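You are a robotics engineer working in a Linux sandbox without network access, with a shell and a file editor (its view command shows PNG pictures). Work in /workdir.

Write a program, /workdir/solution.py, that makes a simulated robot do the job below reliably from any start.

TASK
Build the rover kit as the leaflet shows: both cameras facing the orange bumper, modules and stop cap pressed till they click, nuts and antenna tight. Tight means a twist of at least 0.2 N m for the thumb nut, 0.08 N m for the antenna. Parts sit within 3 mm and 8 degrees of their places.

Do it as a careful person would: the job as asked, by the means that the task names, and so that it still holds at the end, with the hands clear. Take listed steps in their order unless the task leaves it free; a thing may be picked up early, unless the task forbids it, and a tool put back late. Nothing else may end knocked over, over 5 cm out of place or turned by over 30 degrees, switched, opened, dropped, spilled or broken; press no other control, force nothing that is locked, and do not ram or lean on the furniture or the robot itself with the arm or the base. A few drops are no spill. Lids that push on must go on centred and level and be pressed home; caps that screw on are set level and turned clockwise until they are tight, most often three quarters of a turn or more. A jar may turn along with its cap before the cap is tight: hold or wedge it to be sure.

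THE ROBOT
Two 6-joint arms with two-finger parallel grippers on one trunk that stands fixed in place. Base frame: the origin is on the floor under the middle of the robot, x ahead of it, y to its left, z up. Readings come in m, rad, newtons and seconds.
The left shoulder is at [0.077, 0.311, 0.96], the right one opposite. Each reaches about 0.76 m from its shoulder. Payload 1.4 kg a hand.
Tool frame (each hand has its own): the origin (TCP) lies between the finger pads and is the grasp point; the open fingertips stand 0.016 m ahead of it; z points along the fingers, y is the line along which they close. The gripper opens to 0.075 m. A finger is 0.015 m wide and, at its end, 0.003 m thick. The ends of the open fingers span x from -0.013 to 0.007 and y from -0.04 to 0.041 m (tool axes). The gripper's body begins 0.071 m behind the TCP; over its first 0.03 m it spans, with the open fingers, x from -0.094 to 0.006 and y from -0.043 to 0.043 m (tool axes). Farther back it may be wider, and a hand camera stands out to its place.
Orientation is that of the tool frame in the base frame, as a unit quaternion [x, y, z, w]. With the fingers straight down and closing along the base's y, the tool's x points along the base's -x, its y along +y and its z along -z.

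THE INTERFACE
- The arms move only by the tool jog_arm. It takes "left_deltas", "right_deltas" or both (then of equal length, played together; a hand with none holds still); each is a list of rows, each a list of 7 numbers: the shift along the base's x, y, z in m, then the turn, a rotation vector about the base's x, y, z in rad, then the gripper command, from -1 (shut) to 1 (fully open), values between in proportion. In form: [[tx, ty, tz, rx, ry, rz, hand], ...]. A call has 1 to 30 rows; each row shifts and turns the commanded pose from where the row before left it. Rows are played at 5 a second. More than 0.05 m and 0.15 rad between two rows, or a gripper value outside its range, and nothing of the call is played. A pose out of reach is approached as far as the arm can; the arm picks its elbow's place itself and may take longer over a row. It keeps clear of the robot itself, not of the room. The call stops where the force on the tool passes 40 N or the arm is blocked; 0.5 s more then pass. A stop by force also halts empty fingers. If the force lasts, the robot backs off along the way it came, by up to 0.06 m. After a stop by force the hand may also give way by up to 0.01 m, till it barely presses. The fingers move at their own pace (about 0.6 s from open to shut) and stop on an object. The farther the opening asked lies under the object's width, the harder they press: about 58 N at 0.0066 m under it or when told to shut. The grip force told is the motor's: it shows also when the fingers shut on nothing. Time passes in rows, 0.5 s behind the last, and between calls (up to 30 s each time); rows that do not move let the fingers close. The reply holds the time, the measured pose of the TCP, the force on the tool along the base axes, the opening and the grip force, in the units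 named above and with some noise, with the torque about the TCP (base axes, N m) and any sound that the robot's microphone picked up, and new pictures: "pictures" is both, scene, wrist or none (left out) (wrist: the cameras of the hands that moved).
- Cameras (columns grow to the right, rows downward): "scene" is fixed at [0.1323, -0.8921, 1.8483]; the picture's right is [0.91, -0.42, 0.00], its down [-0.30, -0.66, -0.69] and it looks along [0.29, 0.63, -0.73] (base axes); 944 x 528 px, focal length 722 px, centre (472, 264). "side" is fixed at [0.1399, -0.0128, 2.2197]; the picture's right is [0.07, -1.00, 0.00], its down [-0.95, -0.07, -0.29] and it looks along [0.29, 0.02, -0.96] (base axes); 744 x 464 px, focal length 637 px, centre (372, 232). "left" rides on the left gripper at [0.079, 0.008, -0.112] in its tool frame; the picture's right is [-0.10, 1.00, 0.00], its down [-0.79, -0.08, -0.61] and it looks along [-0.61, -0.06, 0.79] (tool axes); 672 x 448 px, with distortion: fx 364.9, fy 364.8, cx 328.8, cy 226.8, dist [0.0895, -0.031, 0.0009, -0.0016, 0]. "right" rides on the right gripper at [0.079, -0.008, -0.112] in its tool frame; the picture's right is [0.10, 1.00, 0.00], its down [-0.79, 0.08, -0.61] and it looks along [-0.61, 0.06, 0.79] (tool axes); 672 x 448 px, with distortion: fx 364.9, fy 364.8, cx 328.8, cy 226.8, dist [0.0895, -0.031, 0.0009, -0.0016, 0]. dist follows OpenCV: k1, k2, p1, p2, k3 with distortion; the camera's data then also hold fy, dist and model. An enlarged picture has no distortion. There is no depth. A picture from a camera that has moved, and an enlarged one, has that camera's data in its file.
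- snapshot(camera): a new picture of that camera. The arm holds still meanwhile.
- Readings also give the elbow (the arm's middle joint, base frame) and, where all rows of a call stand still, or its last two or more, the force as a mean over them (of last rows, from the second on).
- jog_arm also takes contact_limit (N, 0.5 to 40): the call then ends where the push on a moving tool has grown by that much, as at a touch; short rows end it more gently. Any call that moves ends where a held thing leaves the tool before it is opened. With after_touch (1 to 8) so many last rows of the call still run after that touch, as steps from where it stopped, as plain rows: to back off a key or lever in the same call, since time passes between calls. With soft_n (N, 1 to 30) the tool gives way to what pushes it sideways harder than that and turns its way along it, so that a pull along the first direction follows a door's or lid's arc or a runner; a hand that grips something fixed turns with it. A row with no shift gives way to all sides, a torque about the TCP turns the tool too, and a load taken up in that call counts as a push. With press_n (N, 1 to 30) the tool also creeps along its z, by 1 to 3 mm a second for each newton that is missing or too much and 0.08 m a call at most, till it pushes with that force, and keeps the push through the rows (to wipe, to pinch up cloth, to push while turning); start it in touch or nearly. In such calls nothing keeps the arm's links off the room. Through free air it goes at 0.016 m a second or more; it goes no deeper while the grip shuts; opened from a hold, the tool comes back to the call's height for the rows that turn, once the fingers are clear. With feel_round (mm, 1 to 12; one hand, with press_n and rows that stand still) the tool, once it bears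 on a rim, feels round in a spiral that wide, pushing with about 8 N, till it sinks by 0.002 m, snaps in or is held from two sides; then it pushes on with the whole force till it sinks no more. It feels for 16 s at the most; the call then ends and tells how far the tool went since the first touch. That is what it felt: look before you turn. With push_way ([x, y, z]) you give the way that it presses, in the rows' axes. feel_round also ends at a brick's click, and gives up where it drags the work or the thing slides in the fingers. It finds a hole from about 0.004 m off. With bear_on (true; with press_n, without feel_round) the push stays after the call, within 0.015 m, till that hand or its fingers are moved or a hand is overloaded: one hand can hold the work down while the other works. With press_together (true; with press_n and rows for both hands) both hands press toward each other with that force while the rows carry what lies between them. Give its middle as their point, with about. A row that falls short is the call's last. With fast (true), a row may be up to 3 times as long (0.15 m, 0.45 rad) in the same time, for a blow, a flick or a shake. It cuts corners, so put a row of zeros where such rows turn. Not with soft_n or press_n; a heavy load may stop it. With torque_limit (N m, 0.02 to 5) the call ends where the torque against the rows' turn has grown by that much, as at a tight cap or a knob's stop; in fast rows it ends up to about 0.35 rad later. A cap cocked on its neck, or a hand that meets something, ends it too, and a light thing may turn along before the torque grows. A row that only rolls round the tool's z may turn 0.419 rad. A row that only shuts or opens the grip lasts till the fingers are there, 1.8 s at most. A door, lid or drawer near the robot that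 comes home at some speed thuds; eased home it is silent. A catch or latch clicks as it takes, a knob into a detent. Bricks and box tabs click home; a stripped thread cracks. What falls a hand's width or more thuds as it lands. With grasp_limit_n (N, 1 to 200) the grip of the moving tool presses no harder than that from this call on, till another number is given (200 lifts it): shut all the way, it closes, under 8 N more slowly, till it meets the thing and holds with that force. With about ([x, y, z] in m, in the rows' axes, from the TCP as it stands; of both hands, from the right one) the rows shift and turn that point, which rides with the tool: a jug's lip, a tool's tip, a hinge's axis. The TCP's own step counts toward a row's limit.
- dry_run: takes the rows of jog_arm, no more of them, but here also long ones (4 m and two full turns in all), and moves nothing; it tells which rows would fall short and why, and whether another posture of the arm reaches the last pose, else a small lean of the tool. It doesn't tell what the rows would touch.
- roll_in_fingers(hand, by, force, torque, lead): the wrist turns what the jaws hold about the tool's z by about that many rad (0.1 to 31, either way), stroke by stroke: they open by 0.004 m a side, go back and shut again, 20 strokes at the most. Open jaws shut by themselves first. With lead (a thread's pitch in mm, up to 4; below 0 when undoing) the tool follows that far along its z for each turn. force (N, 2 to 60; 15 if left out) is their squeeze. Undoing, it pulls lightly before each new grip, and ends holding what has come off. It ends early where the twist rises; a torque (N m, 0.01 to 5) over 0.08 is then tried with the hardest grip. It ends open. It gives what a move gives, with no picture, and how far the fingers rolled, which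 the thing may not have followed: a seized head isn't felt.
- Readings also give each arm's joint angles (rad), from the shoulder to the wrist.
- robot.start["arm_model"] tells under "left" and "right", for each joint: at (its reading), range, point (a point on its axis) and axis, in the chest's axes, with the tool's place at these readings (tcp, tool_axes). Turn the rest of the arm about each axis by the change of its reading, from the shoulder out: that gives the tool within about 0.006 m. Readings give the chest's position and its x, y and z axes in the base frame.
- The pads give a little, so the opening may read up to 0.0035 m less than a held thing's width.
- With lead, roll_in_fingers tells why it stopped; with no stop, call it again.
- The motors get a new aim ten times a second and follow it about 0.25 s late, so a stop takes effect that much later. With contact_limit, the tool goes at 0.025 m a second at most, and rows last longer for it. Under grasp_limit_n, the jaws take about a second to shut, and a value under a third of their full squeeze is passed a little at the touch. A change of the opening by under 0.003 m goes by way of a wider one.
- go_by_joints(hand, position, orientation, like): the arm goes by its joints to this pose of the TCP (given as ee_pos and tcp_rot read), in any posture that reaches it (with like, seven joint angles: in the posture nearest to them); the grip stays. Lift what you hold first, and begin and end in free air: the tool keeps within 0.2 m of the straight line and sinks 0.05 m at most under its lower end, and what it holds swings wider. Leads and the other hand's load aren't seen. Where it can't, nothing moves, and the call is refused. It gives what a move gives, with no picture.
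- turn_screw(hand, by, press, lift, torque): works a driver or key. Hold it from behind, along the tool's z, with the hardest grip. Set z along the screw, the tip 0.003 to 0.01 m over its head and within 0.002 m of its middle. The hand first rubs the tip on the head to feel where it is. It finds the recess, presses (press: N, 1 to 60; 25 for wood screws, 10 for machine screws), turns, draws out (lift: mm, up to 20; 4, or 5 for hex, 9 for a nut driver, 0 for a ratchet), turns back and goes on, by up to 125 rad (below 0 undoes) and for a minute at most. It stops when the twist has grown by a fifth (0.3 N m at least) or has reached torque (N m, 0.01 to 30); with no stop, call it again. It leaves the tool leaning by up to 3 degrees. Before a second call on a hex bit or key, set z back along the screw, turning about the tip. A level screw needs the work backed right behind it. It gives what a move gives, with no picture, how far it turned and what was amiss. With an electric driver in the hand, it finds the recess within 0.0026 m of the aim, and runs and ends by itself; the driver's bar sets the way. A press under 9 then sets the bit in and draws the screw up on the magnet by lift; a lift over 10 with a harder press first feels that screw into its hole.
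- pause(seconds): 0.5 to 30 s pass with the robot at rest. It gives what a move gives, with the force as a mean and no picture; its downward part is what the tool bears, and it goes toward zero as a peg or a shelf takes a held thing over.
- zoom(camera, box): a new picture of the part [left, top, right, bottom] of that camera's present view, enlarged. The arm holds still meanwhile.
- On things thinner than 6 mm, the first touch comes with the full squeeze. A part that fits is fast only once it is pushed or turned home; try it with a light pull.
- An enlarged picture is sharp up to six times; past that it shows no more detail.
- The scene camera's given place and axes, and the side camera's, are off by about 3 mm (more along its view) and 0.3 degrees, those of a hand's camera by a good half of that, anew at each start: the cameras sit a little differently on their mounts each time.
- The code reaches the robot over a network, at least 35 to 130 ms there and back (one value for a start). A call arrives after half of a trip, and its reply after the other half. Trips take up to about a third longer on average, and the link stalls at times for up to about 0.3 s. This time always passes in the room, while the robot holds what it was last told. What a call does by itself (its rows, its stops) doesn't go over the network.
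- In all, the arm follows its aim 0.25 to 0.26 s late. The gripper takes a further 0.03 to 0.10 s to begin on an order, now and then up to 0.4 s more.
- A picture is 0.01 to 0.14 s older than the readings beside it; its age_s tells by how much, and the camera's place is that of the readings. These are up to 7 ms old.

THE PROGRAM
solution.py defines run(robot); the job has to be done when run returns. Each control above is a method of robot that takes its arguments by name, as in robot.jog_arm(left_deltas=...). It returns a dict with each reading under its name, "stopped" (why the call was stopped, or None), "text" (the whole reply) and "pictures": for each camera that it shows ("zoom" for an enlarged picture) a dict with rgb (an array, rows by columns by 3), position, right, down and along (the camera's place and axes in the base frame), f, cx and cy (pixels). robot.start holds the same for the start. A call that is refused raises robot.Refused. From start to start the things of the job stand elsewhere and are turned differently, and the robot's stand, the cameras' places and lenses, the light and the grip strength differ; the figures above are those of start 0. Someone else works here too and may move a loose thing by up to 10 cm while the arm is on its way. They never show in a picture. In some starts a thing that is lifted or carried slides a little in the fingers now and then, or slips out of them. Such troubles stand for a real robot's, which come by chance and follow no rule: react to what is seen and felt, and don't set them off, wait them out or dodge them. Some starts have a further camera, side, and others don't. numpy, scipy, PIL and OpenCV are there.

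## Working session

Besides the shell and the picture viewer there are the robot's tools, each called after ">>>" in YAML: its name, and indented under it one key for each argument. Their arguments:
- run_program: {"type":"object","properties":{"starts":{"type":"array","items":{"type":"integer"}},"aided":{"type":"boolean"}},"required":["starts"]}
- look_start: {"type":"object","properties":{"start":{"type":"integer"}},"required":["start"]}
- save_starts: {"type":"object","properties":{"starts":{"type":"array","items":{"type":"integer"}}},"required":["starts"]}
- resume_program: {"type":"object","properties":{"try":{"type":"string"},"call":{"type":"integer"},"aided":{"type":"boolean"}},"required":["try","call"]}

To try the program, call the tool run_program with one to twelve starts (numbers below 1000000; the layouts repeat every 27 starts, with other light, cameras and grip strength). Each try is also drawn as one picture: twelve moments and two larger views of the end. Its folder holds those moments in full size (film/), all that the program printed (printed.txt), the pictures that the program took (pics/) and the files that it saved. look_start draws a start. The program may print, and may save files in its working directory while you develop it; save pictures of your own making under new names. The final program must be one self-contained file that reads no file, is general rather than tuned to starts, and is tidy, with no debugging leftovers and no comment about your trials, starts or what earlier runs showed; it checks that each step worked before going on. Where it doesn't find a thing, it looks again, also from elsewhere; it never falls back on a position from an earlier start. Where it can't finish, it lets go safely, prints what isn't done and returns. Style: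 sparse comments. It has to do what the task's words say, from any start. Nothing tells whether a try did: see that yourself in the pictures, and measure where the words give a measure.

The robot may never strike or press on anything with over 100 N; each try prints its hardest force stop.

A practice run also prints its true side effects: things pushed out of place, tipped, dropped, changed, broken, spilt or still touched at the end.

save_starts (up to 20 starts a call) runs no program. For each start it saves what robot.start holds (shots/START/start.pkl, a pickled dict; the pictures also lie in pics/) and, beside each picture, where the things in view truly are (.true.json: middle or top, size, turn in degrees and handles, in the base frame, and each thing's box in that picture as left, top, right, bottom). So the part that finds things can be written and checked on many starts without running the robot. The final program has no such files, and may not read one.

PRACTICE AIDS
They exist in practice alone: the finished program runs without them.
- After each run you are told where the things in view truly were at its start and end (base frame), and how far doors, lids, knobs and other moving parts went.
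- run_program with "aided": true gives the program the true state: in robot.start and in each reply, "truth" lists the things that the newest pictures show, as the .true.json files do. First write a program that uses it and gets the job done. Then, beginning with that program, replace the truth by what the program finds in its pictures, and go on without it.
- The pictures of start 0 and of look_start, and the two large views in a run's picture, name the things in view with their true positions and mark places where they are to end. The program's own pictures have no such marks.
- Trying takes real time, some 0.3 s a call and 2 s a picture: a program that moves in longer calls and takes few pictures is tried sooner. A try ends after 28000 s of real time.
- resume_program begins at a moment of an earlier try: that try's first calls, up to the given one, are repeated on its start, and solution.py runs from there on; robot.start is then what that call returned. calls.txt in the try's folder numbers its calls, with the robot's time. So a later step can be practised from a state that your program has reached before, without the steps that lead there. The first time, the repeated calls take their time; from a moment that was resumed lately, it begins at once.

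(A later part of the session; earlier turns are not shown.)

```bash
cd /workdir; wc -l src/*.py; cat runs/029_start113/printed.txt | cut -c1-220 | head -120
```

```text
   359 src/a_geom.py
    82 src/b_models.py
   322 src/c_vision.py
   205 src/d_arm.py
   215 src/e_rig.py
   179 src/f_grips.py
   305 src/g_find.py
   458 src/h_work.py
   154 src/i_job.py
  2279 total
7/8   confirm base scene True at 659 25 740 yaw -84 | v7:0.76/717 v7:0.59/693 v7:0.57/722
8/8   confirm plywood deck scene True at 672 247 756 yaw -86 | v8:0.76/596
9/8   confirm top deck scene True at 675 -197 756 yaw -95 | v9:0.71/413
10/8   confirm rack scene True at 475 54 740 yaw -85 | v10:0.77/650
11/8   confirm computer scene True at 741 415 740 yaw -112 | v11:0.77/139
12/8   confirm battery scene True at 530 323 740 yaw -82 | v12:0.69/123
13/8   confirm driver scene True at 525 428 740 yaw -79 | v13:0.79/96
14/8   confirm stereo camera scene True at 450 -218 740 yaw -101 | v14:0.79/228
15/8   confirm lidar scene True at 658 -351 740 yaw -90 | v15:0.85/165
18/8   confirm stop cap scene False at 2000 0 0 yaw 0 | v16:0.34/53 v17:0.34/53 v18:0.31/53
19/8   confirm nut scene True at 556 -374 740 yaw -90 | v19:0.82/61
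20/8   confirm nut scene True at 485 -361 740 yaw -90 | v20:0.82/60
21/8   confirm nut scene True at 537 -323 740 yaw -90 | v21:0.81/61
25/17 > REVIEW
28/22   calibrate left v24 base 0.69/272 plywo 0.77/237 top d 0.71/61 rack 0.70/127 short 0.83/37 short 0.85/37 short 0.85/36 long  0.74/46 long  0.74/28 batte 0.80/75 drive 0.86/54
28/22   calibrate left v25 base 0.69/271
28/22   calibrate left v25 plywo 0.78/237
28/22   calibrate left v25 top d 0.71/61
28/22   calibrate left v25 rack 0.68/129 short 0.84/37 short 0.86/37 short 0.86/36 long  0.74/46 long  0.76/28
28/22   calibrate left v25 
28/22   calibrate left v25 batte 0.81/75
28/22   calibrate left v25 drive 0.87/54
28/22   calibrate left v25 
28/22   calibrate left v25 
28/22   calibrate left v25 
28/22   calibrate left v25 
28/22   calibrate left v25 
28/22   calibrate left v25 
28/22   calibrate left v28 base 0.72/442 top d 0.74/91 rack 0.39/81 long  0.75/28 long  0.66/43 long  0.69/34 anten 0.86/47 mast 0.67/51 stere 0.69/53 lidar 0.71/37
28/22   calibrate left v28 base 0.72/444 top d 0.74/89 rack 0.38/80 long  0.75/28 long  0.66/43 long  0.70/34 anten 0.86/47 mast 0.67/51 stere 0.69/54 lidar 0.71/37
28/22   calibrate left v28 base 0.72/444 top d 0.74/89 rack 0.38/80 long  0.75/28 long  0.66/43 long  0.70/34 anten 0.86/47 mast 0.67/51 stere 0.69/53 lidar 0.71/37
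28/22   offsets [0.  0.2 0.2 0.9 0.5 2.4]
32/27 > REVIEW
35/33   calibrate right v31 base 0.67/224 top d 0.70/151 rack 0.64/101 anten 0.86/46 mast 0.69/86 stere 0.74/155 lidar 0.87/50 nut 0.85/33 nut 0.85/27
35/33   calibrate right v32 base 0.67/221
35/33   calibrate right v32 
35/33   calibrate right v32 top d 0.69/147
35/33   calibrate right v32 rack 0.73/102 anten 0.85/46 mast 0.67/87
35/33   calibrate right v32 
35/33   calibrate right v32 
35/33   calibrate right v32 
35/33   calibrate right v32 stere 0.76/156
35/33   calibrate right v32 lidar 0.87/48
35/33   calibrate right v32 
35/33   calibrate right v32 
35/33   calibrate right v32 nut 0.83/33
35/33   calibrate right v32 nut 0.85/28
35/33   calibrate right v35 base 0.69/459 plywo 0.80/121 rack 0.64/115 long  0.77/31 long  0.73/27 anten 0.85/38 mast 0.78/46
35/33   offsets [ 0.5  0.8 -0.   8.6  2.5 -0.6]
35/33 > FIND
39/38   confirm stop cap right True at 500 -213 740 yaw -90 | v39:0.78/47
39/38 PART base 655.4 33.3 740.1 -84.4
39/38 PART plywood deck 669.0 253.1 756.0 -86.4
39/38 PART top deck 671.9 -190.2 756.0 -95.2
39/38 PART rack 471.7 59.6 739.9 -84.6
39/38 PART short spacer 456.9 219.0 747.8 -84.6
39/38 PART short spacer 461.1 174.2 747.8 -84.6
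39/38 PART short spacer 465.3 129.5 747.8 -84.6
39/38 PART long spacer 469.4 84.8 747.9 -84.6
39/38 PART long spacer 473.6 40.1 747.9 -84.6
39/38 PART long spacer 477.9 -4.6 747.9 -84.6
39/38 PART antenna 482.1 -49.5 747.9 -84.6
39/38 PART mast 486.9 -102.0 747.8 -84.3
39/38 PART computer 738.6 420.4 740.0 -112.1
39/38 PART battery 528.2 328.3 739.9 -82.1
39/38 PART driver 523.3 433.8 740.1 -78.9
39/38 PART stereo camera 446.8 -211.7 740.0 -101.0
39/38 PART lidar 655.1 -345.9 740.0 -90.0
39/38 PART stop cap 500.5 -213.0 740.0 -90.0
39/38 PART nut 553.6 -369.5 740.0 -90.0
39/38 PART nut 482.2 -357.4 740.0 -90.0
39/38 PART nut 534.1 -319.3 740.0 -90.0
39/38 PART bars 669.0 253.1 740.0 -86.4
39/38 PART bars 671.9 -190.2 740.0 -95.2
39/38 ==== checkpoint 1 base
42/46   track v[42] x1 all 0.69 base 0.68/603 | moved -0.3 0.2 0.1 -0.0 -0.0 -0.0
43/48     l move n 4 err -0.3 -0.6 -0.9 0.0 0.1 -0.3 w 24.1 e 8
46/54   track v[46] x2 all 0.67 base 0.73/497 short 0.40/25 long  0.34/37 long  0.21/28 | moved -3.1 -2.0 0.0 0.0 -0.0 -0.4
47/56     r move n 5 err -0.7 0.2 -0.7 -0.0 0.1 -0.1 w 24.0 e -27
58/68   track v[57, 58] x3 all 0.74 base 0.74/1076 | moved 5.3 -1.1 0.1 0.1 -0.0 1.5
58/68 base off -0.0 -2.1 0.1 0.1 -0.0 1.7 at 608.0 50.0
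58/68 ELBOW -27 r move/shift_base
58/68 ==== checkpoint 2 driver
58/68 PLAN driver 1.00 left tilt 44 head 11 0.1s
61/75   track v[61] x1 all 0.81 drive 0.87/79 | moved 0.8 0.4 0.0 -0.0 -0.0 -0.0
62/76     l move n 2 err -0.7 0.5 -1.0 0.1 -0.1 0.1 w 63.6 e 28
63/78     l move n 3 err -0.7 0.1 -0.9 0.0 0.2 -0.2 w 63.6 e 28
64/79     l grip w 48.9 50.7
65/80     l move n 4 err 1.1 0.7 0.5 0.0 -0.1 0.1 w 48.9 e 28
71/89   track v[70, 71] x1 all 0.77 base 0.75/536 drive 0.80/114 | moved -1.0 0.4 -0.6 0.7 -0.0 -0.5 | off 0.7 1.8 27.4 0.6 -0.4 -0.3
72/91     l move n 3 err 1.0 -0.1 0.9 -0.1 0.1 0.1 w 48.9 e -27
75/92   track v[74, 75] x1 all 0.75 base 0.73/528 drive 0.80/121 | moved 0.2 0.3 0.8 0.1 0.0 -0.0 | off 1.2 0.3 14.2 0.0 0.1 0.1
76/93     l move n 1 err 0.5 -0.2 -0.0 0.2 0.1 -0.2 w 48.9 e -27
77/97     l move n 15 err -0.9 -0.6 -5.4 -0.2 -0.2 -0.2 push [ 0.   0.  -1.4] F [0.6, 0.3, -0.2] M [-0.05, 0.02, -0.06] w 48.9 e -25
78/98     l move n 3 err -0.6 0.1 -1.0 0.2 0.2 0.1 push [ 0  0 -2] F [0.6, 0.3, 2.6] M [0.02, 0.02, -0.06] w 48.9 e -26
79/99     l move n 3 err -1.0 -0.7 -0.9 0.1 0.3 -0.1 push [ 0.   0.  -3.5] F [2.7, -0.8, 1.8] M [0.07, 0.04, -0.01] w 48.9 e -26
80/100    >> jog_arm ['heard: snap'] 
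80/100     l move n 3 err -1.3 -0.4 -3.0 0.0 0.1 -0.2 push [ 0  0 -6] F [0.0, -0.9, 3.5] M [0.19, -0.07, 0.16] w 48.9 e -25
81/101     l move n 2 err 1.2 0.2 1.6 0.0 -0.4 0.2 push [ 0.   0.  -0.4] F [-4.5, 1.4, -0.3] M [0.02, -0.07, 0.05] w 48.9 e -25
82/102     l grip w 58.4 0.0
83/104     l move n 4 err 0.1 0.7 -2.5 -0.0 0.1 0.1 w 58.4 e -27
86/105   track v[85, 86] x2 all 0.78 base 0.76/514 drive 0.81/145 | moved 1.4 -0.1 2.2 0.0 -0.2 0.3 | off -0.1 -0.4 -0.8 0.0 -0.2 0.2
86/105 ELBOW -27 l move/align
86/105 ==== checkpoint 3 battery
86/105 PLAN battery 1.00 left tilt 44 head 8 0.1s
89/111   track v[89] x1 all 0.76 batte 0.74/120 | moved -0.2 0.0 -0.0 -0.0 0.0 -0.3
90/113     l move n 3 err 0.1 0.5 -0.9 0.1 0.2 0.0 w 75.0 e 32
91/114     l move n 3 err -0.3 -1.3 -0.0 0.0 -0.0 -0.1 w 75.0 e 33
92/115     l grip w 69.2 50.6
93/117     l move n 4 err -1.1 -0.3 -0.8 -0.1 0.1 -0.1 w 69.2 e 32
97/121   track v[96, 97] x10 all 0.71 base 0.69/927 batte 0.67/173 | moved -0.2 -1.9 0.4 0.0 -0.6 0.8 | off 0.7 0.7 29.0 0.3 -0.7 1.0
98/126     l move n 3 err -0.5 1.7 -1.2 -0.0 0.1 0.3 w 69.2 e -1
101/127   track v[100, 101] x1 all 0.73 base 0.71/738 batte 0.73/184 | moved 0.9 1.1 0.4 -0.1 -0.1 0.4 | off 0.2 3.0 13.6 -0.1 0.1 0.6
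102/128     l move n 1 err 1.3 0.1 0.5 0.1 -0.2 0.3 w 69.2 e -1
103/129     l move n 1 err 0.1 -0.4 -0.4 -0.1 -0.1 -0.1 w 69.2 e -1
104/132     l move n 14 err 0.2 -0.5 -4.3 0.1 -0.1 0.2 push [ 0.   0.  -1.4] F [-1.8, 1.4, -0.9] M [-0.05, -0.1, 0.02] w 69.2 e -0
105/134     l move n 3 err 0.3 -0.4 -1.3 0.0 -0.0 -0.1 push [ 0  0 -2] F [-0.8, -0.5, 4.3] M [-0.17, 0.02, 0.11] w 69.2 e -0
106/134     l move n 2 err -0.2 -0.1 0.1 -0.1 0.1 -0.0 push [ 0.   0.  -0.4] F [-1.3, 0.4, 1.0] M [-0.02, -0.04, 0.1] w 69.2 e -0
107/136     l grip w 74.9 0.0
108/137     l move n 4 err 1.0 -0.4 0.2 0.1 0.1 -0.1 w 74.9 e -3
```

>>> save_starts:
  starts: [113,73,101,85]

```text
shots/113: start.pkl, pics/000_scene.true.json, pics/000_right.true.json, pics/000_left.true.json, pics/000_side.true.json
shots/73: start.pkl, pics/000_scene.true.json, pics/000_right.true.json, pics/000_left.true.json, pics/000_side.true.json
shots/101: start.pkl, pics/000_scene.true.json, pics/000_right.true.json, pics/000_left.true.json, pics/000_side.true.json
shots/85: start.pkl, pics/000_scene.true.json, pics/000_right.true.json, pics/000_left.true.json, pics/000_side.true.json
```

```bash
cd /workdir; cat src/d_arm.py src/e_rig.py src/f_grips.py
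```

```text
# ---------------------------------------------------------------- the arms

# With all joints at zero the upper arm stands upright and the fingers point ahead.
JOINT_STEPS = np.array([[0, 0, 0], [0.02, 0, 0], [0, 0, 0.264], [0.245, 0, 0.06], [0.0739, 0, 0], [0, 0, 0]])
JOINT_AXES = np.array([[0, 0, 1], [0, 1, 0], [0, 1, 0], [0, 1, 0], [0, 0, 1], [1, 0, 0]], float)
AHEAD = np.array([[0, 0, 1], [0, 1, 0], [-1, 0, 0]], float)
WRIST = np.array([-0.044, 0, -0.1664])
LOWEST = np.array([-1.6, -1.535, -1.25, -1.535, -1.535, -2.059])
HIGHEST = np.array([1.6, 2.059, 1.483, 1.535, 1.535, 2.059])
STIFFNESS = np.array([80, 80, 80, 10, 10, 10.0])
FRICTION = np.array([2.0, 7.2, 4.5, 4.4, 3.2, 3.0]) * 1e-3
FLEX = np.array([0, 1.0, 0.5, 4.5, 8.5, 0]) * 1e-3
OFFSETS = np.array([8, 8, 10, 32, 28, 65]) * 1e-3
USUAL = np.array([0, 0.75, -0.3, 1.12, 0, 0])
PLAY = 2.1e-3
OPEN = 0.075
MOST_OFF = spread(8, 12, 1.5, 1.5)
LIMBS = (Model().box(0, 0, 80, 90, -40, 305, FINGER, ''),
         Model().hull([(x, y, z + h) for x, z in ((-40, 20), (275, 60)) for y in (-35, 35) for h in (-35, 35)], FINGER),
         Model().box(38, 0, 135, 70, -30, 75, FINGER, ''))


def aim(heading, tilt, roll=0.0):
    """Tool orientation: fingers tilted from straight down toward a heading, then rolled."""
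    return turn((0, 0, heading)) @ turn((0, np.pi / 2 - tilt, 0)) @ AHEAD @ turn((0, 0, roll))


def links(q):
    """The frame of each link at its joint, from the arm's root."""
    T, frames = np.eye(4), []
    for step, axis, angle in zip(JOINT_STEPS, JOINT_AXES, q):
        T = T @ pose(step, turn(axis * angle))
        frames.append(T)
    return np.array(frames)


def forward(q):
    """The tool's pose, and each joint's point and axis."""
    frames = links(q)
    return frames[-1] @ pose(-AHEAD @ WRIST, AHEAD), frames[:, :3, 3], np.einsum('nij,nj->ni', frames[:, :3, :3], JOINT_AXES)


def jacobian(q):
    T, points, axes = forward(q)
    return np.vstack([np.cross(axes, T[:3, 3] - points).T, axes.T])


def inverse(T):
    """Joint angles with the elbow up; it is straight for a pose out of reach."""
    w = apply(T, WRIST)
    heading = np.arctan2(w[1], w[0])
    R = turn((0, 0, -heading)) @ T[:3, :3] @ AHEAD.T
    pitch, side = np.arctan2(-R[2, 0], R[0, 0]), np.arcsin(np.clip(R[1, 0], -1, 1))
    pitch += 2 * np.pi * (pitch < -np.pi / 2)
    r, z = np.hypot(w[0], w[1]) - 0.02 - 0.0739 * np.cos(pitch), w[2] + 0.0739 * np.sin(pitch)
    upper, fore = 0.264, np.hypot(0.245, 0.06)
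    c = (r * r + z * z - upper ** 2 - fore ** 2) / (2 * upper * fore)
    bend = np.arccos(np.clip(c, -1, 1))
    shoulder = np.arctan2(r, z) - np.arctan2(fore * np.sin(bend), upper + fore * np.cos(bend))
    elbow = bend - np.arctan2(0.245, 0.06)
    return np.array([heading, shoulder, elbow, pitch - shoulder - elbow, side, np.arctan2(-R[1, 2], R[1, 1])])


def sag(q):
    T, points, axes = forward(q)
    return FLEX * (np.cross(apply(T, (-0.035, 0, -0.1)) - points, -7.85 * UP) * axes).sum(1)


def gap(A, B):
    """The shift and the rotation vector, in base axes, that lead from one pose to another."""
    return np.r_[B[:3, 3] - A[:3, 3], rotvec(B[:3, :3] @ A[:3, :3].T)]


def displaced(T, d):
    return pose(T[:3, 3] + d[:3], turn(d[3:]) @ T[:3, :3])


def steps(A, B, step, angle=0.12):
    d = gap(A, B)
    n = int(max(1, np.ceil(np.linalg.norm(d[:3]) / step), np.ceil(np.linalg.norm(d[3:]) / angle)))
    return [between(A, B, (i + 1) / n) for i in range(n)]


class Flange(Frame):
    """The tool's place by the joints; its errors are the joints' offsets."""

    def __init__(self, root):
        super().__init__(parent=root)
        self.offsets = np.zeros(6)

    def bend(self, angles):
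        self.angles = angles
        self.local = forward(angles + self.offsets)[0]
        self.gain = adjoint(pose(R=self.local[:3, :3].T)) @ jacobian(angles + self.offsets)

    def nudge(self, d):
        self.offsets = self.offsets + d
        self.bend(self.angles)


class Hand:
    def __init__(self, side, start, belief):
        self.side, self.belief, self.sign = side, belief, 1 if side == 'left' else -1
        self.origin = pose(np.array(start['chest position']) + (0.06, 0.3 * self.sign, 0))
        self.root = Frame(self.origin.copy())
        self.flange = Flange(self.root)
        self.tool = Body('gripper', None, parent=self.flange)
        self.q, self.play, self.held, self.span = None, 0.0, None, 0.0
        self.note(start)
        self.mount = inv(self.origin @ forward(self.q)[0]) @ camera_pose(start['pictures'][side])
        self.camera = Frame(self.mount.copy(), self.tool)
        self.grip = OPEN
        self.stopped()
        self.mistrust(1)
        belief.loosen(self.camera, spread(1.5, 1.5, 0.18, 0.18))
        belief.loosen(self.tool, spread(0.4, 0.4, 0.12, 0.12))

    @property
    def T(self):
        return self.tool.T

    def mistrust(self, scale):
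        """Allows for offsets in the joints. They turn the tool, but hardly shift it in the usual posture."""
        A = np.diag(OFFSETS * (1, 1, 1, scale, scale, scale ** 0.5))
        self.belief.widen([self.root, self.flange], np.vstack([-jacobian(USUAL)[:3] @ A, np.zeros((3, 6)), A]))
        self.belief.loosen(self.root, spread(2.5 * scale, 2 * scale, 0.5, 0.2), axes=self.origin @ pose(forward(USUAL)[0][:3, 3]))

    def note(self, reply):
        """Takes in the readings; the pose refines the coarser joint angles."""
        def read(name):
            return np.array(reply[f'{self.side}_{name}'])

        q = read('joint angles')[[0, 1, 3, 4, 5, 6]] - (0, 0, np.pi / 2, 0, np.pi / 2, 0)
        q *= (-self.sign, 1, 1, 1, self.sign, -self.sign)
        weight = np.array([5, 5, 5, 0.4, 0.4, 0.4])
        J = weight[:, None] * jacobian(q)
        d = gap(self.origin @ forward(q)[0], pose(read('ee_pos'), Rotation.from_quat(read('tcp_rot')).as_matrix()))
        self.moved(q + np.linalg.solve(J.T @ J + np.eye(6), J.T @ (weight * d)))
        self.width = float(read('grip_width'))
        self.tool.model = gripper_model(round(self.width, 3))

    def moved(self, q):
        if self.q is not None:
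            self.play = np.clip(self.play - (q - self.q)[0], -PLAY, PLAY)
            way = np.abs(q - self.q).max()
            if way > 0.003:
                keep = np.exp(-way / 0.6)
                self.tool.local = twist(keep * untwist(self.tool.local))
                self.belief.loosen(self.tool, np.sqrt(1 - keep ** 2) * spread(0.5, 0.5, 0.12, 0.12), keep)
                self.belief.loosen(self.tool, np.r_[np.zeros(5), 0.3 * PLAY], axes=self.origin)
        self.q = q
        self.flange.bend(q + sag(q) + (self.play, 0, 0, 0, 0, 0))

    def joints(self, T):
        """The joint angles that truly put the tool there, and the room left to their limits."""
        true = inverse(inv(self.root.T) @ T @ inv(self.tool.local))
        q = true - self.flange.offsets
        q = q - sag(q)
        return q, min((q - LOWEST).min(), (HIGHEST - q).min(), true[2] - LOWEST[2]) - 0.02

    def shape(self, T=None, width=None):
        """The arm and what it holds as solids: as it stands, or with the tool at T."""
        q = self.q if T is None else self.joints(T)[0]
        T = self.T if T is None else T
        bodies = [Body('gripper', gripper_model(round(self.width if width is None else width, 3)), T)]
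        bodies += [Body('limb', m, self.origin @ frame) for m, frame in zip(LIMBS, links(q)[1:])]
        return bodies + ([Body(self.held.name, self.held.model, T @ self.held.local)] if self.held else [])

    def orders(self, path, push=None, paced=True):
        """Poses to command along a path, ahead of it by friction, by play and by what loads (force, torque) bend."""
        last, play, orders = self.q + (self.play, 0, 0, 0, 0, 0), self.play, []
        for T, load in zip(path, np.broadcast_to(0.0 if push is None else push, (len(path), 6))):
            q = self.joints(T)[0]
            if self.held:
                weight = 9.81 * MASS[self.held.name] * UP
                load = load + np.r_[weight, np.cross(apply(T @ self.held.local, self.held.model.middle) - T[:3, 3], weight)]
            self.lead = np.clip(self.lead + (q - last) / 0.001, -1, 1)
            play = np.clip(play - (q - last)[0] * PLAY / 0.001, -PLAY, PLAY)
            self.aimed = q - (play, 0, 0, 0, 0, 0)
            ahead = self.aimed + self.lead * FRICTION + jacobian(q).T @ load / STIFFNESS
            # An outstretched arm sways if its elbow has to hurry.
            n = 1 + int(paced * abs(q - last)[2] / np.interp(min(q[2], last[2]), (-0.85, -0.2), (0.055, 0.25)))
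            orders += [displaced(forward(ahead + (last - q) * i / n)[0], -self.offset) for i in range(n)][::-1]
            last = q
        return orders

    def rows(self, orders):
        """Rows for a list of poses to command; a number among them sets the grip."""
        rows = []
        for order in orders:
            if np.isscalar(order):
                self.grip, order = order, self.order
            d = gap(self.order, order)
            n = int(max(1, np.ceil(np.linalg.norm(d[:3]) / 0.0495), np.ceil(np.linalg.norm(d[3:]) / 0.148)))
            rows += [[*map(float, d / n), float(np.clip(2 * self.grip / OPEN - 1, -1, 1))]] * n
            self.order = order
        return rows

    def learn(self):
        """After a move through free air: how far the tool comes to rest off its orders."""
        miss = gap(forward(self.aimed)[0], forward(self.q)[0])
        self.offset = np.clip(self.offset + np.interp(self.q[2], (-1.05, -0.75), (0.15, 0.45)) * miss, -MOST_OFF, MOST_OFF)

    def stopped(self):
        self.order, self.offset, self.lead = forward(self.q)[0], np.zeros(6), np.zeros(6)
# ---------------------------------------------------------------- looking and moving

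class Failed(Exception):
    pass


class NoWay(Failed):
    """The arm has no clear way to its goal."""


class Lost(Failed):
    """A part is not where it was thought to be."""

    def __init__(self, part, how='is not where it was'):
        super().__init__(f'the {part.name} {how}')


TABLE = Body('bench', Model().box(700, 0, 630, 2400, 680, 740, None, ''))
UNKNOWN = Body('unknown', Model().box(620, 0, 440, 1100, 740, 905, None, ''))


@lru_cache(None)
def surroundings(right, left):
    """Where other things lie: behind the kit, and beyond these bounds (mm) on its two sides."""
    model = Model().box(620, right - 300, 470, 600, 740, 785, None, '').box(620, left + 240, 470, 480, 740, 800, None, '')
    return Body('surroundings', model.box(960, 0, 260, 2400, 740, 1050, None, ''))


class Rig:
    def __init__(self, robot):
        self.robot, self.belief, self.parts = robot, Belief(), []
        start = robot.start
        self.hands = [Hand(side, start, self.belief) for side in ('left', 'right')]
        self.left, self.right = self.hands
        self.cameras = {h.side: Camera(h.side, start['pictures'][h.side], h.camera) for h in self.hands}
        for name in ('scene', 'side'):
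            if name in start['pictures']:
                frame = Frame(camera_pose(start['pictures'][name]))
                self.belief.loosen(frame, spread(3, 5, 0.3, 0.3))
                self.cameras[name] = Camera(name, start['pictures'][name], frame)
        self.clicked, self.resting, self.stop = False, True, None
        self.middle = 0.0

    def other(self, hand):
        return self.right if hand is self.left else self.left

    def named(self, name, index=0):
        return [b for b in self.parts if b.name == name][index]

    def holder(self, part):
        return next((h for h in self.hands if h.held is part), None)

    def scene(self):
        return [b for b in self.parts if b is not UNKNOWN] + [b for h in self.hands for b in [h.tool] + h.shape()[1:4]]

    def beyond(self):
        ys = np.round([self.middle / MM] + [b.local[1, 3] / MM for b in self.parts if b.parent is None], -1)
        return surroundings(min(ys[0] - 490, ys.min() - 50), max(ys[0] + 510, ys.max() + 90))

    def obstacles(self, hand, ignore=()):
        return [b for b in self.parts + [TABLE, self.beyond()] if b is not hand.held and b not in ignore]

    def picture(self, name, point, size):
        camera = self.cameras[name]
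        if not self.resting:
            self.call('pause', seconds=0.5)
        pic = self.listen(self.robot.zoom(camera=name, box=camera.box(point, size)))['pictures']['zoom']
        for hand in self.hands:
            if hand.side == name:
                hand.moved(inverse(inv(hand.origin) @ camera_pose(pic) @ inv(hand.mount)))
        if camera.gain is None:
            camera.gain = View(pic, camera.frame).balance()
        return View(pic, camera.frame, 1.0 if camera.gain is None else camera.gain)

    def listen(self, reply):
        for line in reply['text'].splitlines():
            for sound in re.findall('snap|click|pop', line) if line.startswith('heard') else []:
                self.clicked = sound != 'pop'
        return reply

    def call(self, name, **arguments):
        reply = self.listen(getattr(self.robot, name)(**arguments))
        self.resting = name == 'pause'
        for hand in self.hands:
            hand.note(reply)
        return reply

    def play(self, orders, **options):
        """Sends orders ({hand: list}); gives False if the robot stopped on the way."""
        rows = {hand: hand.rows(o) for hand, o in orders.items()}
        n = max(map(len, rows.values()))
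        for r in rows.values():
            r += [[0.0] * 6 + r[-1][6:]] * (n - len(r))
        for i in range(0, n, 30):
            self.stop = self.call('jog_arm', **{f'{h.side}_deltas': r[i:i + 30] for h, r in rows.items()}, **options)['stopped']
            if self.stop:
                for hand in rows:
                    hand.stopped()
                if any(hand.held for hand in rows):
                    self.call('pause', seconds=0.6)
                break
        for hand in self.hands:
            if hand.held and hand.grip == 0 and hand.width < min(0.4 * hand.span, 0.004):
                part, hand.held = hand.held, None
                self.belief.attach(part, None)
                raise Lost(part, 'slipped out')
        return not self.stop

    def follow(self, hand, path, push=None, **options):
        done = self.play({hand: hand.orders(path, push)}, **options)
        if done and push is None:
            hand.learn()
        return done

    def move(self, hand, goal, step=0.02):
        return self.follow(hand, steps(hand.T, goal, step))

    def settle(self, hand, goal, within=0.6 * MM, tries=4):
        for _ in range(tries):
            d = gap(hand.T, goal)
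            if np.linalg.norm(d[:3] * (1, 1, 0.5)) < within and np.linalg.norm(d[3:]) < 12 * within:
                break
            self.move(hand, goal)

    def grip(self, hand, width, force=200):
        hand.grip = width
        return self.play({hand: [hand.order]}, grasp_limit_n=force)

    def room(self, hand, T, width=None, ignore=(), most=0.02):
        shape = hand.shape(T, width)
        return clearance(shape[:1] + shape[2:], self.obstacles(hand, ignore), most)

    def apart(self, hand, T):
        return clearance(hand.shape(T), self.other(hand).shape(), 0.05)

    def route(self, hand, goal, width, margin):
        """Waypoints from where the hand stands to a pose, clear of everything; None if there is no way."""
        start, others = hand.T, self.other(hand).shape()
        ends = [(T[:3, 3], self.room(hand, T, w), self.apart(hand, T)) for T, w in ((start, hand.width), (goal, width))]
        least = min(0.03, hand.joints(start)[1] - 0.005)

        def free(T):
            far = [np.linalg.norm(T[:3, 3] - end[0]) for end in ends]
            room, apart = (min(k * margin, *(end[k] + 0.2 * max(0, d - 0.02) for end, d in zip(ends, far))) - MM for k in (1, 2))
            wide = max(width, hand.width) if min(far) > 0.05 else hand.width if far[0] < far[1] else width
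            return (hand.joints(T)[1] > least and self.room(hand, T, wide, most=room) >= room
                    and clearance(hand.shape(T), others, apart) >= apart)

        def clear(A, B):
            path = steps(A, B, 0.012, 0.08)
            return all(free(T) for k in (0, 4, 2, 6, 1, 5, 3, 7) for T in path[::-1][k::8])

        nodes = []
        for T in (start, goal):
            offsets = [(-back, 0, up) for up in (0, 0.025, 0.05, 0.09, 0.14, 0.2) for back in (0, 0.04, 0.09, 0.16) if up or back]
            offsets += [(ahead, side, up) for up in (0.01, 0.1) for ahead, side in ((0, -0.03), (0, 0.03), (0.03, 0))]
            nodes += [shifted(T, turn(heading_of(T) * UP) @ d) for d in offsets]
        for heading in np.radians([-30, -5, 20]) * hand.sign:
            for far, high in ((0.33, 0.0), (0.45, 0.05), (0.5, 0.12)):
                nodes.append(pose(apply(hand.origin, (far * np.cos(heading), far * np.sin(heading), high)), aim(heading, 2 * far - 0.1)))
        nodes = [start, goal] + [T for T in nodes if hand.joints(T)[1] > 0.1]
        places, ways = np.array([T[:3, 3] for T in nodes]), np.array([T[:3, :3].ravel() for T in nodes])
        turns = cdist(ways, ways)
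        cost = np.where(turns < 2.6, cdist(places, places) + 0.05 * turns + 0.03, np.inf)
        good = {0, 1}
        for _ in range(900):
            before = dijkstra(cost, indices=1, return_predecessors=True)[1]
            if before[0] < 0:
                return None
            chain = [0]
            while chain[-1] != 1:
                chain.append(before[chain[-1]])
            for item in chain + list(zip(chain, chain[1:])):
                if item not in good:
                    if not (clear(nodes[item[0]], nodes[item[1]]) if isinstance(item, tuple) else free(nodes[item])):
                        cost[item] = cost.T[item] = np.inf
                        break
                    good.add(item)
            else:
                return [nodes[i] for i in chain]

    def travel(self, hand, goal, width=None, again=True):
        width = hand.width if width is None else width
        for margin in (0.018, 0.010, 0.005) if self.apart(hand, goal) > 0.012 else ():
            route = self.route(hand, goal, width, margin)
            if route:
                break
        else:
            raise NoWay('no clear way for the arm')
        path = []
        for A, B in zip(route, route[1:]):
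            n = len(steps(A, B, 1.8 * margin, 0.1)) + 1
            s = (np.arange(n) + 1) / n
            path += [between(A, B, k) for k in 0.55 * s + 0.45 * (1 - np.cos(np.pi * s)) / 2]
        orders = hand.orders(path)
        if abs(width - hand.width) > 0.002:
            old, half, new = ([(0.012 - self.room(hand, T, w, most=0.012)) ** 2 for T in path] for w in np.linspace(hand.width, width, 3))
            k = min(range(1, len(path) + 1), key=lambda k: sum(old[:k]) + sum(half[max(0, k - 2):k]) + sum(new[max(0, k - 2):]))
            orders.insert(k, width)
        if self.play({hand: orders}):
            return hand.learn()
        if not again or 'left the tool' not in self.stop:
            raise Failed('the arm was stopped')
        self.travel(hand, goal, width, False)

    def viewpoint(self, hand, point, distance, heading, elevation):
        """The tool pose at which the hand's camera sees a point, just clear of the fingertips."""
        R = aim(heading, np.pi / 2 - elevation - 24 * DEG)
        sight = turn((0, 0, heading)) @ (np.cos(elevation), 0, -np.sin(elevation))
        return pose(point - distance * sight - R @ hand.mount[:3, 3], R)

    def bearing(self, hand, point):
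        return np.arctan2(point[1] - hand.origin[1, 3], point[0] - hand.origin[0, 3])


# ---------------------------------------------------------------- grips and seats

TIP = np.array([7, 0, 16]) * MM
TILTS = np.radians([44, 48, 40, 52, 36, 55, 32, 58, 28, 62, 24, 66, 16, 8])

# where the fingertips go on each part (x, y, z in mm), its width there, and the tool's heading on it
GRIPS = {
    'battery': [((0, y, z), 70, 90) for y, z in ((0, 13), (0, 18), (7, 18))],
    'driver': [((0, 0, 3), 50, 90)],
    'short spacer': [((0, 0, 18), 18, 90)],
    'long spacer': [((0, 0, 26), 18, 90)],
    'plywood deck': [((x, 4, 8), 3, 90) for x in (-40.5, 40.5)],
    'stereo camera': [((x, 0, z), 24, h) for x, z in ((0, 6), (-15, 6), (15, 6), (-30, 11), (30, 11)) for h in (0, 180)],
    'computer': [((x, 0, 14.5), 50, h) for x in (0, -15, 15) for h in (0, 180)],
    'top deck': [((0, -40, 7), 28, h) for h in (90, 70, 110, 50, 130)],
    'nut': [((0, 0, 3.5), 26, 90)],
    'lidar': [((0, 0, 5), 54, 90), ((0, 0, 11), 54, 90), ((0, 0, 24), 51, 90)],
    'stop cap': [((0, 0, 8), 30, 90)],
    'mast': [((0, 0, 48), 14, h) for h in (90, 0, 180)] + [((0, 0, 85), w, h) for w, h in ((40, 90), (22, 0), (22, 180))],
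    'antenna': [((0, 0, 21), 16, 90)],
}

# the part that carries it, its places there (mm), and how far above them it begins to go on
SEATS = {
    'driver': ('base', [(0, 30, 50)], 6.5),
    'battery': ('base', [(0, -35, 50)], 8.5),
    'short spacer': ('base', [(x, y, 50) for x, y in POSTS], 110),
    'plywood deck': ('base', [(0, 0, 86)], 74),
    'stereo camera': ('plywood deck', [(0, -63.8, 5)], 7),
    'computer': ('plywood deck', [(0, 20, 5)], 12),
    'long spacer': ('base', [(x, y, 91) for x, y in POSTS], 69),
    'top deck': ('base', [(0, 0, 141)], 19),
    'nut': ('base', [(x, y, 145.5) for x, y in POSTS], 14.5),
    'stop cap': ('top deck', [(0, 26, 6)], 6.3),
    'lidar': ('top deck', [(0, -40, 5)], 11),
    'antenna': ('top deck', [(46, 40, 8.8)], 7.2),
    'mast': ('top deck', [(-46, 40, 5)], 17.7),
}
CLICKS = ('driver', 'stereo camera', 'lidar', 'stop cap')
# the squeeze (N) with which it is run down, and the twist (N m) that makes it tight
THREADS = {'nut': (20, 0.42), 'antenna': (18, 0.15)}
SEATED = {'nut': 0.8 * MM, 'antenna': 0.6 * MM}


def hold_for(point, heading, tilt):
    """A part's pose in the tool's frame, with the fingertips just past a point of it."""
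    R = aim(heading, tilt)
    return inv(pose((np.array(point) + 3 * np.array([np.cos(heading), np.sin(heading), 0])) * MM - R @ TIP, R))


def heading_of(T):
    return np.arctan2(-T[0, 1], T[1, 1])


def opening(width):
    return min(OPEN, width + (14 if width > 5 * MM else 10) * MM)


@lru_cache(None)
def holds(name, model, tilt):
    """The ways to hold a part at this tilt in which only the pads touch it, each with the width gripped."""
    ways = [(hold_for(point, heading * DEG, tilt), width * MM) for point, width, heading in GRIPS[name]]
    return [(hold, width) for hold, width in ways
            if all(clearance([Body('gripper', gripper_model(round(w, 3), tips), inv(hold))], [Body(name, model)]) > MM
                   for w, tips in ((opening(width), True), (width + MM, False)))]


class Planner(Rig):
    def ease(self, hand, T, width, part, enough=0.0):
        """Up to 1: how much room the joints, the fingertips and the rest of the arm have there."""
        q, room = hand.joints(T)
        ease = min(1.0, room / 0.35, (q[2] / DEG + 67) / 18)
        others = self.obstacles(hand, [part])
        for tips, room in ((False, 9 * MM), (True, 2.4 * MM)):
            if ease > enough:
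                ease = min(ease, clearance([Body('gripper', gripper_model(round(width, 3), tips), T)], others, room) / room)
        return ease

    def stance(self, hand, part, hold, T, rise, width, enough=0.0):
        """The easiest tool pose at which the held part stands at T, and can rise from there."""
        poses = [T @ inv(hold)]
        if part.name in ROUND:
            swing = self.bearing(hand, T[:3, 3]) - heading_of(poses[0])
            poses = [swung(poses[0], T[:3, 3], (swing + a * DEG) * T[:3, 2]) for a in (0, 12, -12, 24, -24, 36, -36, 50, -50, 65, -65)]
        best = enough, None
        for G in poses:
            if best[0] > 0.97:
                break
            ease = 1.0
            for z in (rise, 0, rise / 2):
                ease = min(ease, self.ease(hand, shifted(G, z * UP), width, part, best[0])) if ease > best[0] else ease
            if ease > best[0] + 0.02 * (best[1] is not None):
                best = ease, G
        return best

    def plan(self, part, goal, rise, least=0.1):
        """The best way to carry a part there: ease, hand, the tool's pose at the part, and the width gripped."""
        best = least, None, None, None
        for tilt in np.r_[TILTS, np.radians([0, -8, -16] * bool(lean_of(part.T) > 4 * DEG))]:
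            handy = 1 - 0.6 * abs(tilt - TILTS[0])
            for hand in self.hands:
                for hold, width in holds(part.name, part.model, tilt):
                    enough = (best[0] + 0.02) / handy
                    there, G = self.stance(hand, part, hold, goal, rise, min(opening(width), width + 3 * MM), enough)
                    if G is not None:
                        here, G = self.stance(hand, part, hold, part.T, 0.055, opening(width), enough)
                    if G is not None:
                        best = handy * min(here, there), hand, G, width
        return best

    def ease_from(self, part, T, goal, rise, least):
        home = part.local
        part.put(T)
        ease = self.plan(part, goal, rise, least)[0]
        part.local = home
        return ease

    def touch(self, hand, paths, part, width, others=(), tilts=(28, 36, 44, 52, 58, 64)):
        """The easiest way to set the fingertips on a point that rides on a part through these poses."""
        best = 0.0, None
        for point, poses in paths:
            for tilt in np.radians(tilts):
                for swing in np.radians([0, -15, 15, -30, 30]):
                    R = aim(self.bearing(hand, point) + swing, tilt)
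                    path = [T @ inv(poses[0]) @ pose(point - R @ TIP, R) for T in poses]
                    ease = min(0.75, clearance(hand.shape(path[0], 0.03), others, 0.03) / 0.03)
                    for T in path[::-max(1, len(path) // 3)] + path[:1]:
                        for z in (0.004, 0.03):
                            ease = min(ease, self.ease(hand, shifted(T, z * UP), width, part, best[0])) if ease > best[0] else ease
                    if ease > best[0] + 0.03:
                        best = ease, path
        return best

    def arc(self, hand, part, T):
        """Tool poses of the widest clockwise stroke round an upright part at T, if possible with the elbow well bent."""
        point, width = GRIPS[part.name][0][:2]
        best = []
        for least, elbow in ((0.55, -44), (0.4, -50), (0.3, -55)):
            for tilt in np.radians([44, 50, 56, 60, 64, 68]):
                run = []
                for heading in self.bearing(hand, T[:3, 3]) + np.radians(np.arange(80, -81, -4)):
                    G = pose(T[:3, 3]) @ inv(hold_for(point, heading, tilt))
                    free = hand.joints(G)[0][2] > elbow * DEG and self.ease(hand, G, opening(width * MM), part, least) > least
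                    run = run + [G] if free else []
                    best = max(best, run, key=len)
            if len(best) > 10:
                break
        return best[::2]

    def visible(self, part, T, eye, arms=()):
        """The share of a part at T that shows from a point."""
        marks = apply(T, part.model.points[::max(1, len(part.model.points) // 60)]) - eye
        depth = cast([b for b in self.parts if b is not part] + list(arms), eye, unit(marks))[0]
        return np.mean(depth > np.linalg.norm(marks, axis=1) - MM)

    def vantage(self, hand, part, poses):
        """A pose from which this hand sees a part well while the other takes it through these tool poses."""
        worker = self.other(hand)
        busy = [b for T in poses for b in worker.shape(T)]
        T = poses[-1] @ inv(worker.T) @ part.T if worker.held is part else part.T
        point, screens = apply(T, (0, 0, 0.005)), worker.shape(poses[-1])[:4]
        across = unit(point - (poses[-1] @ worker.mount)[:3, 3])
        options = [hand.T] + [self.viewpoint(hand, point, distance, self.bearing(hand, point) - hand.sign * swing * DEG, rise * DEG)
                              for distance in (0.3, 0.38, 0.46) for swing in (-15, 0, 15, 30, 45, 60) for rise in (14, 25, 38)]
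        scored = []
        for V in options:
            eye = V @ hand.mount
            sight = apply(inv(eye), point)
            if hand.joints(V)[1] > 0.15 and np.abs(sight[:2]).max() < 0.35 * sight[2]:
                seen = self.visible(part, T, eye[:3, 3], screens + hand.shape(V)[:1])
                angle = np.linalg.norm(np.cross(across, unit(point - eye[:3, 3])))
                scored.append((seen * angle / sight[2] ** 0.3 * (1.15 if V is options[0] else 1), V))
        for _, V in sorted(scored, key=lambda s: -s[0]):
            if self.room(hand, V) > 0.018 and clearance(hand.shape(V), busy, 0.05) > 0.04:
                return V
        return self.rest(hand)

    def rest(self, hand):
        return pose(hand.origin[:3, 3] + (0.3, 0.06 * hand.sign, 0.0), aim(0.2 * hand.sign, 30 * DEG))
```

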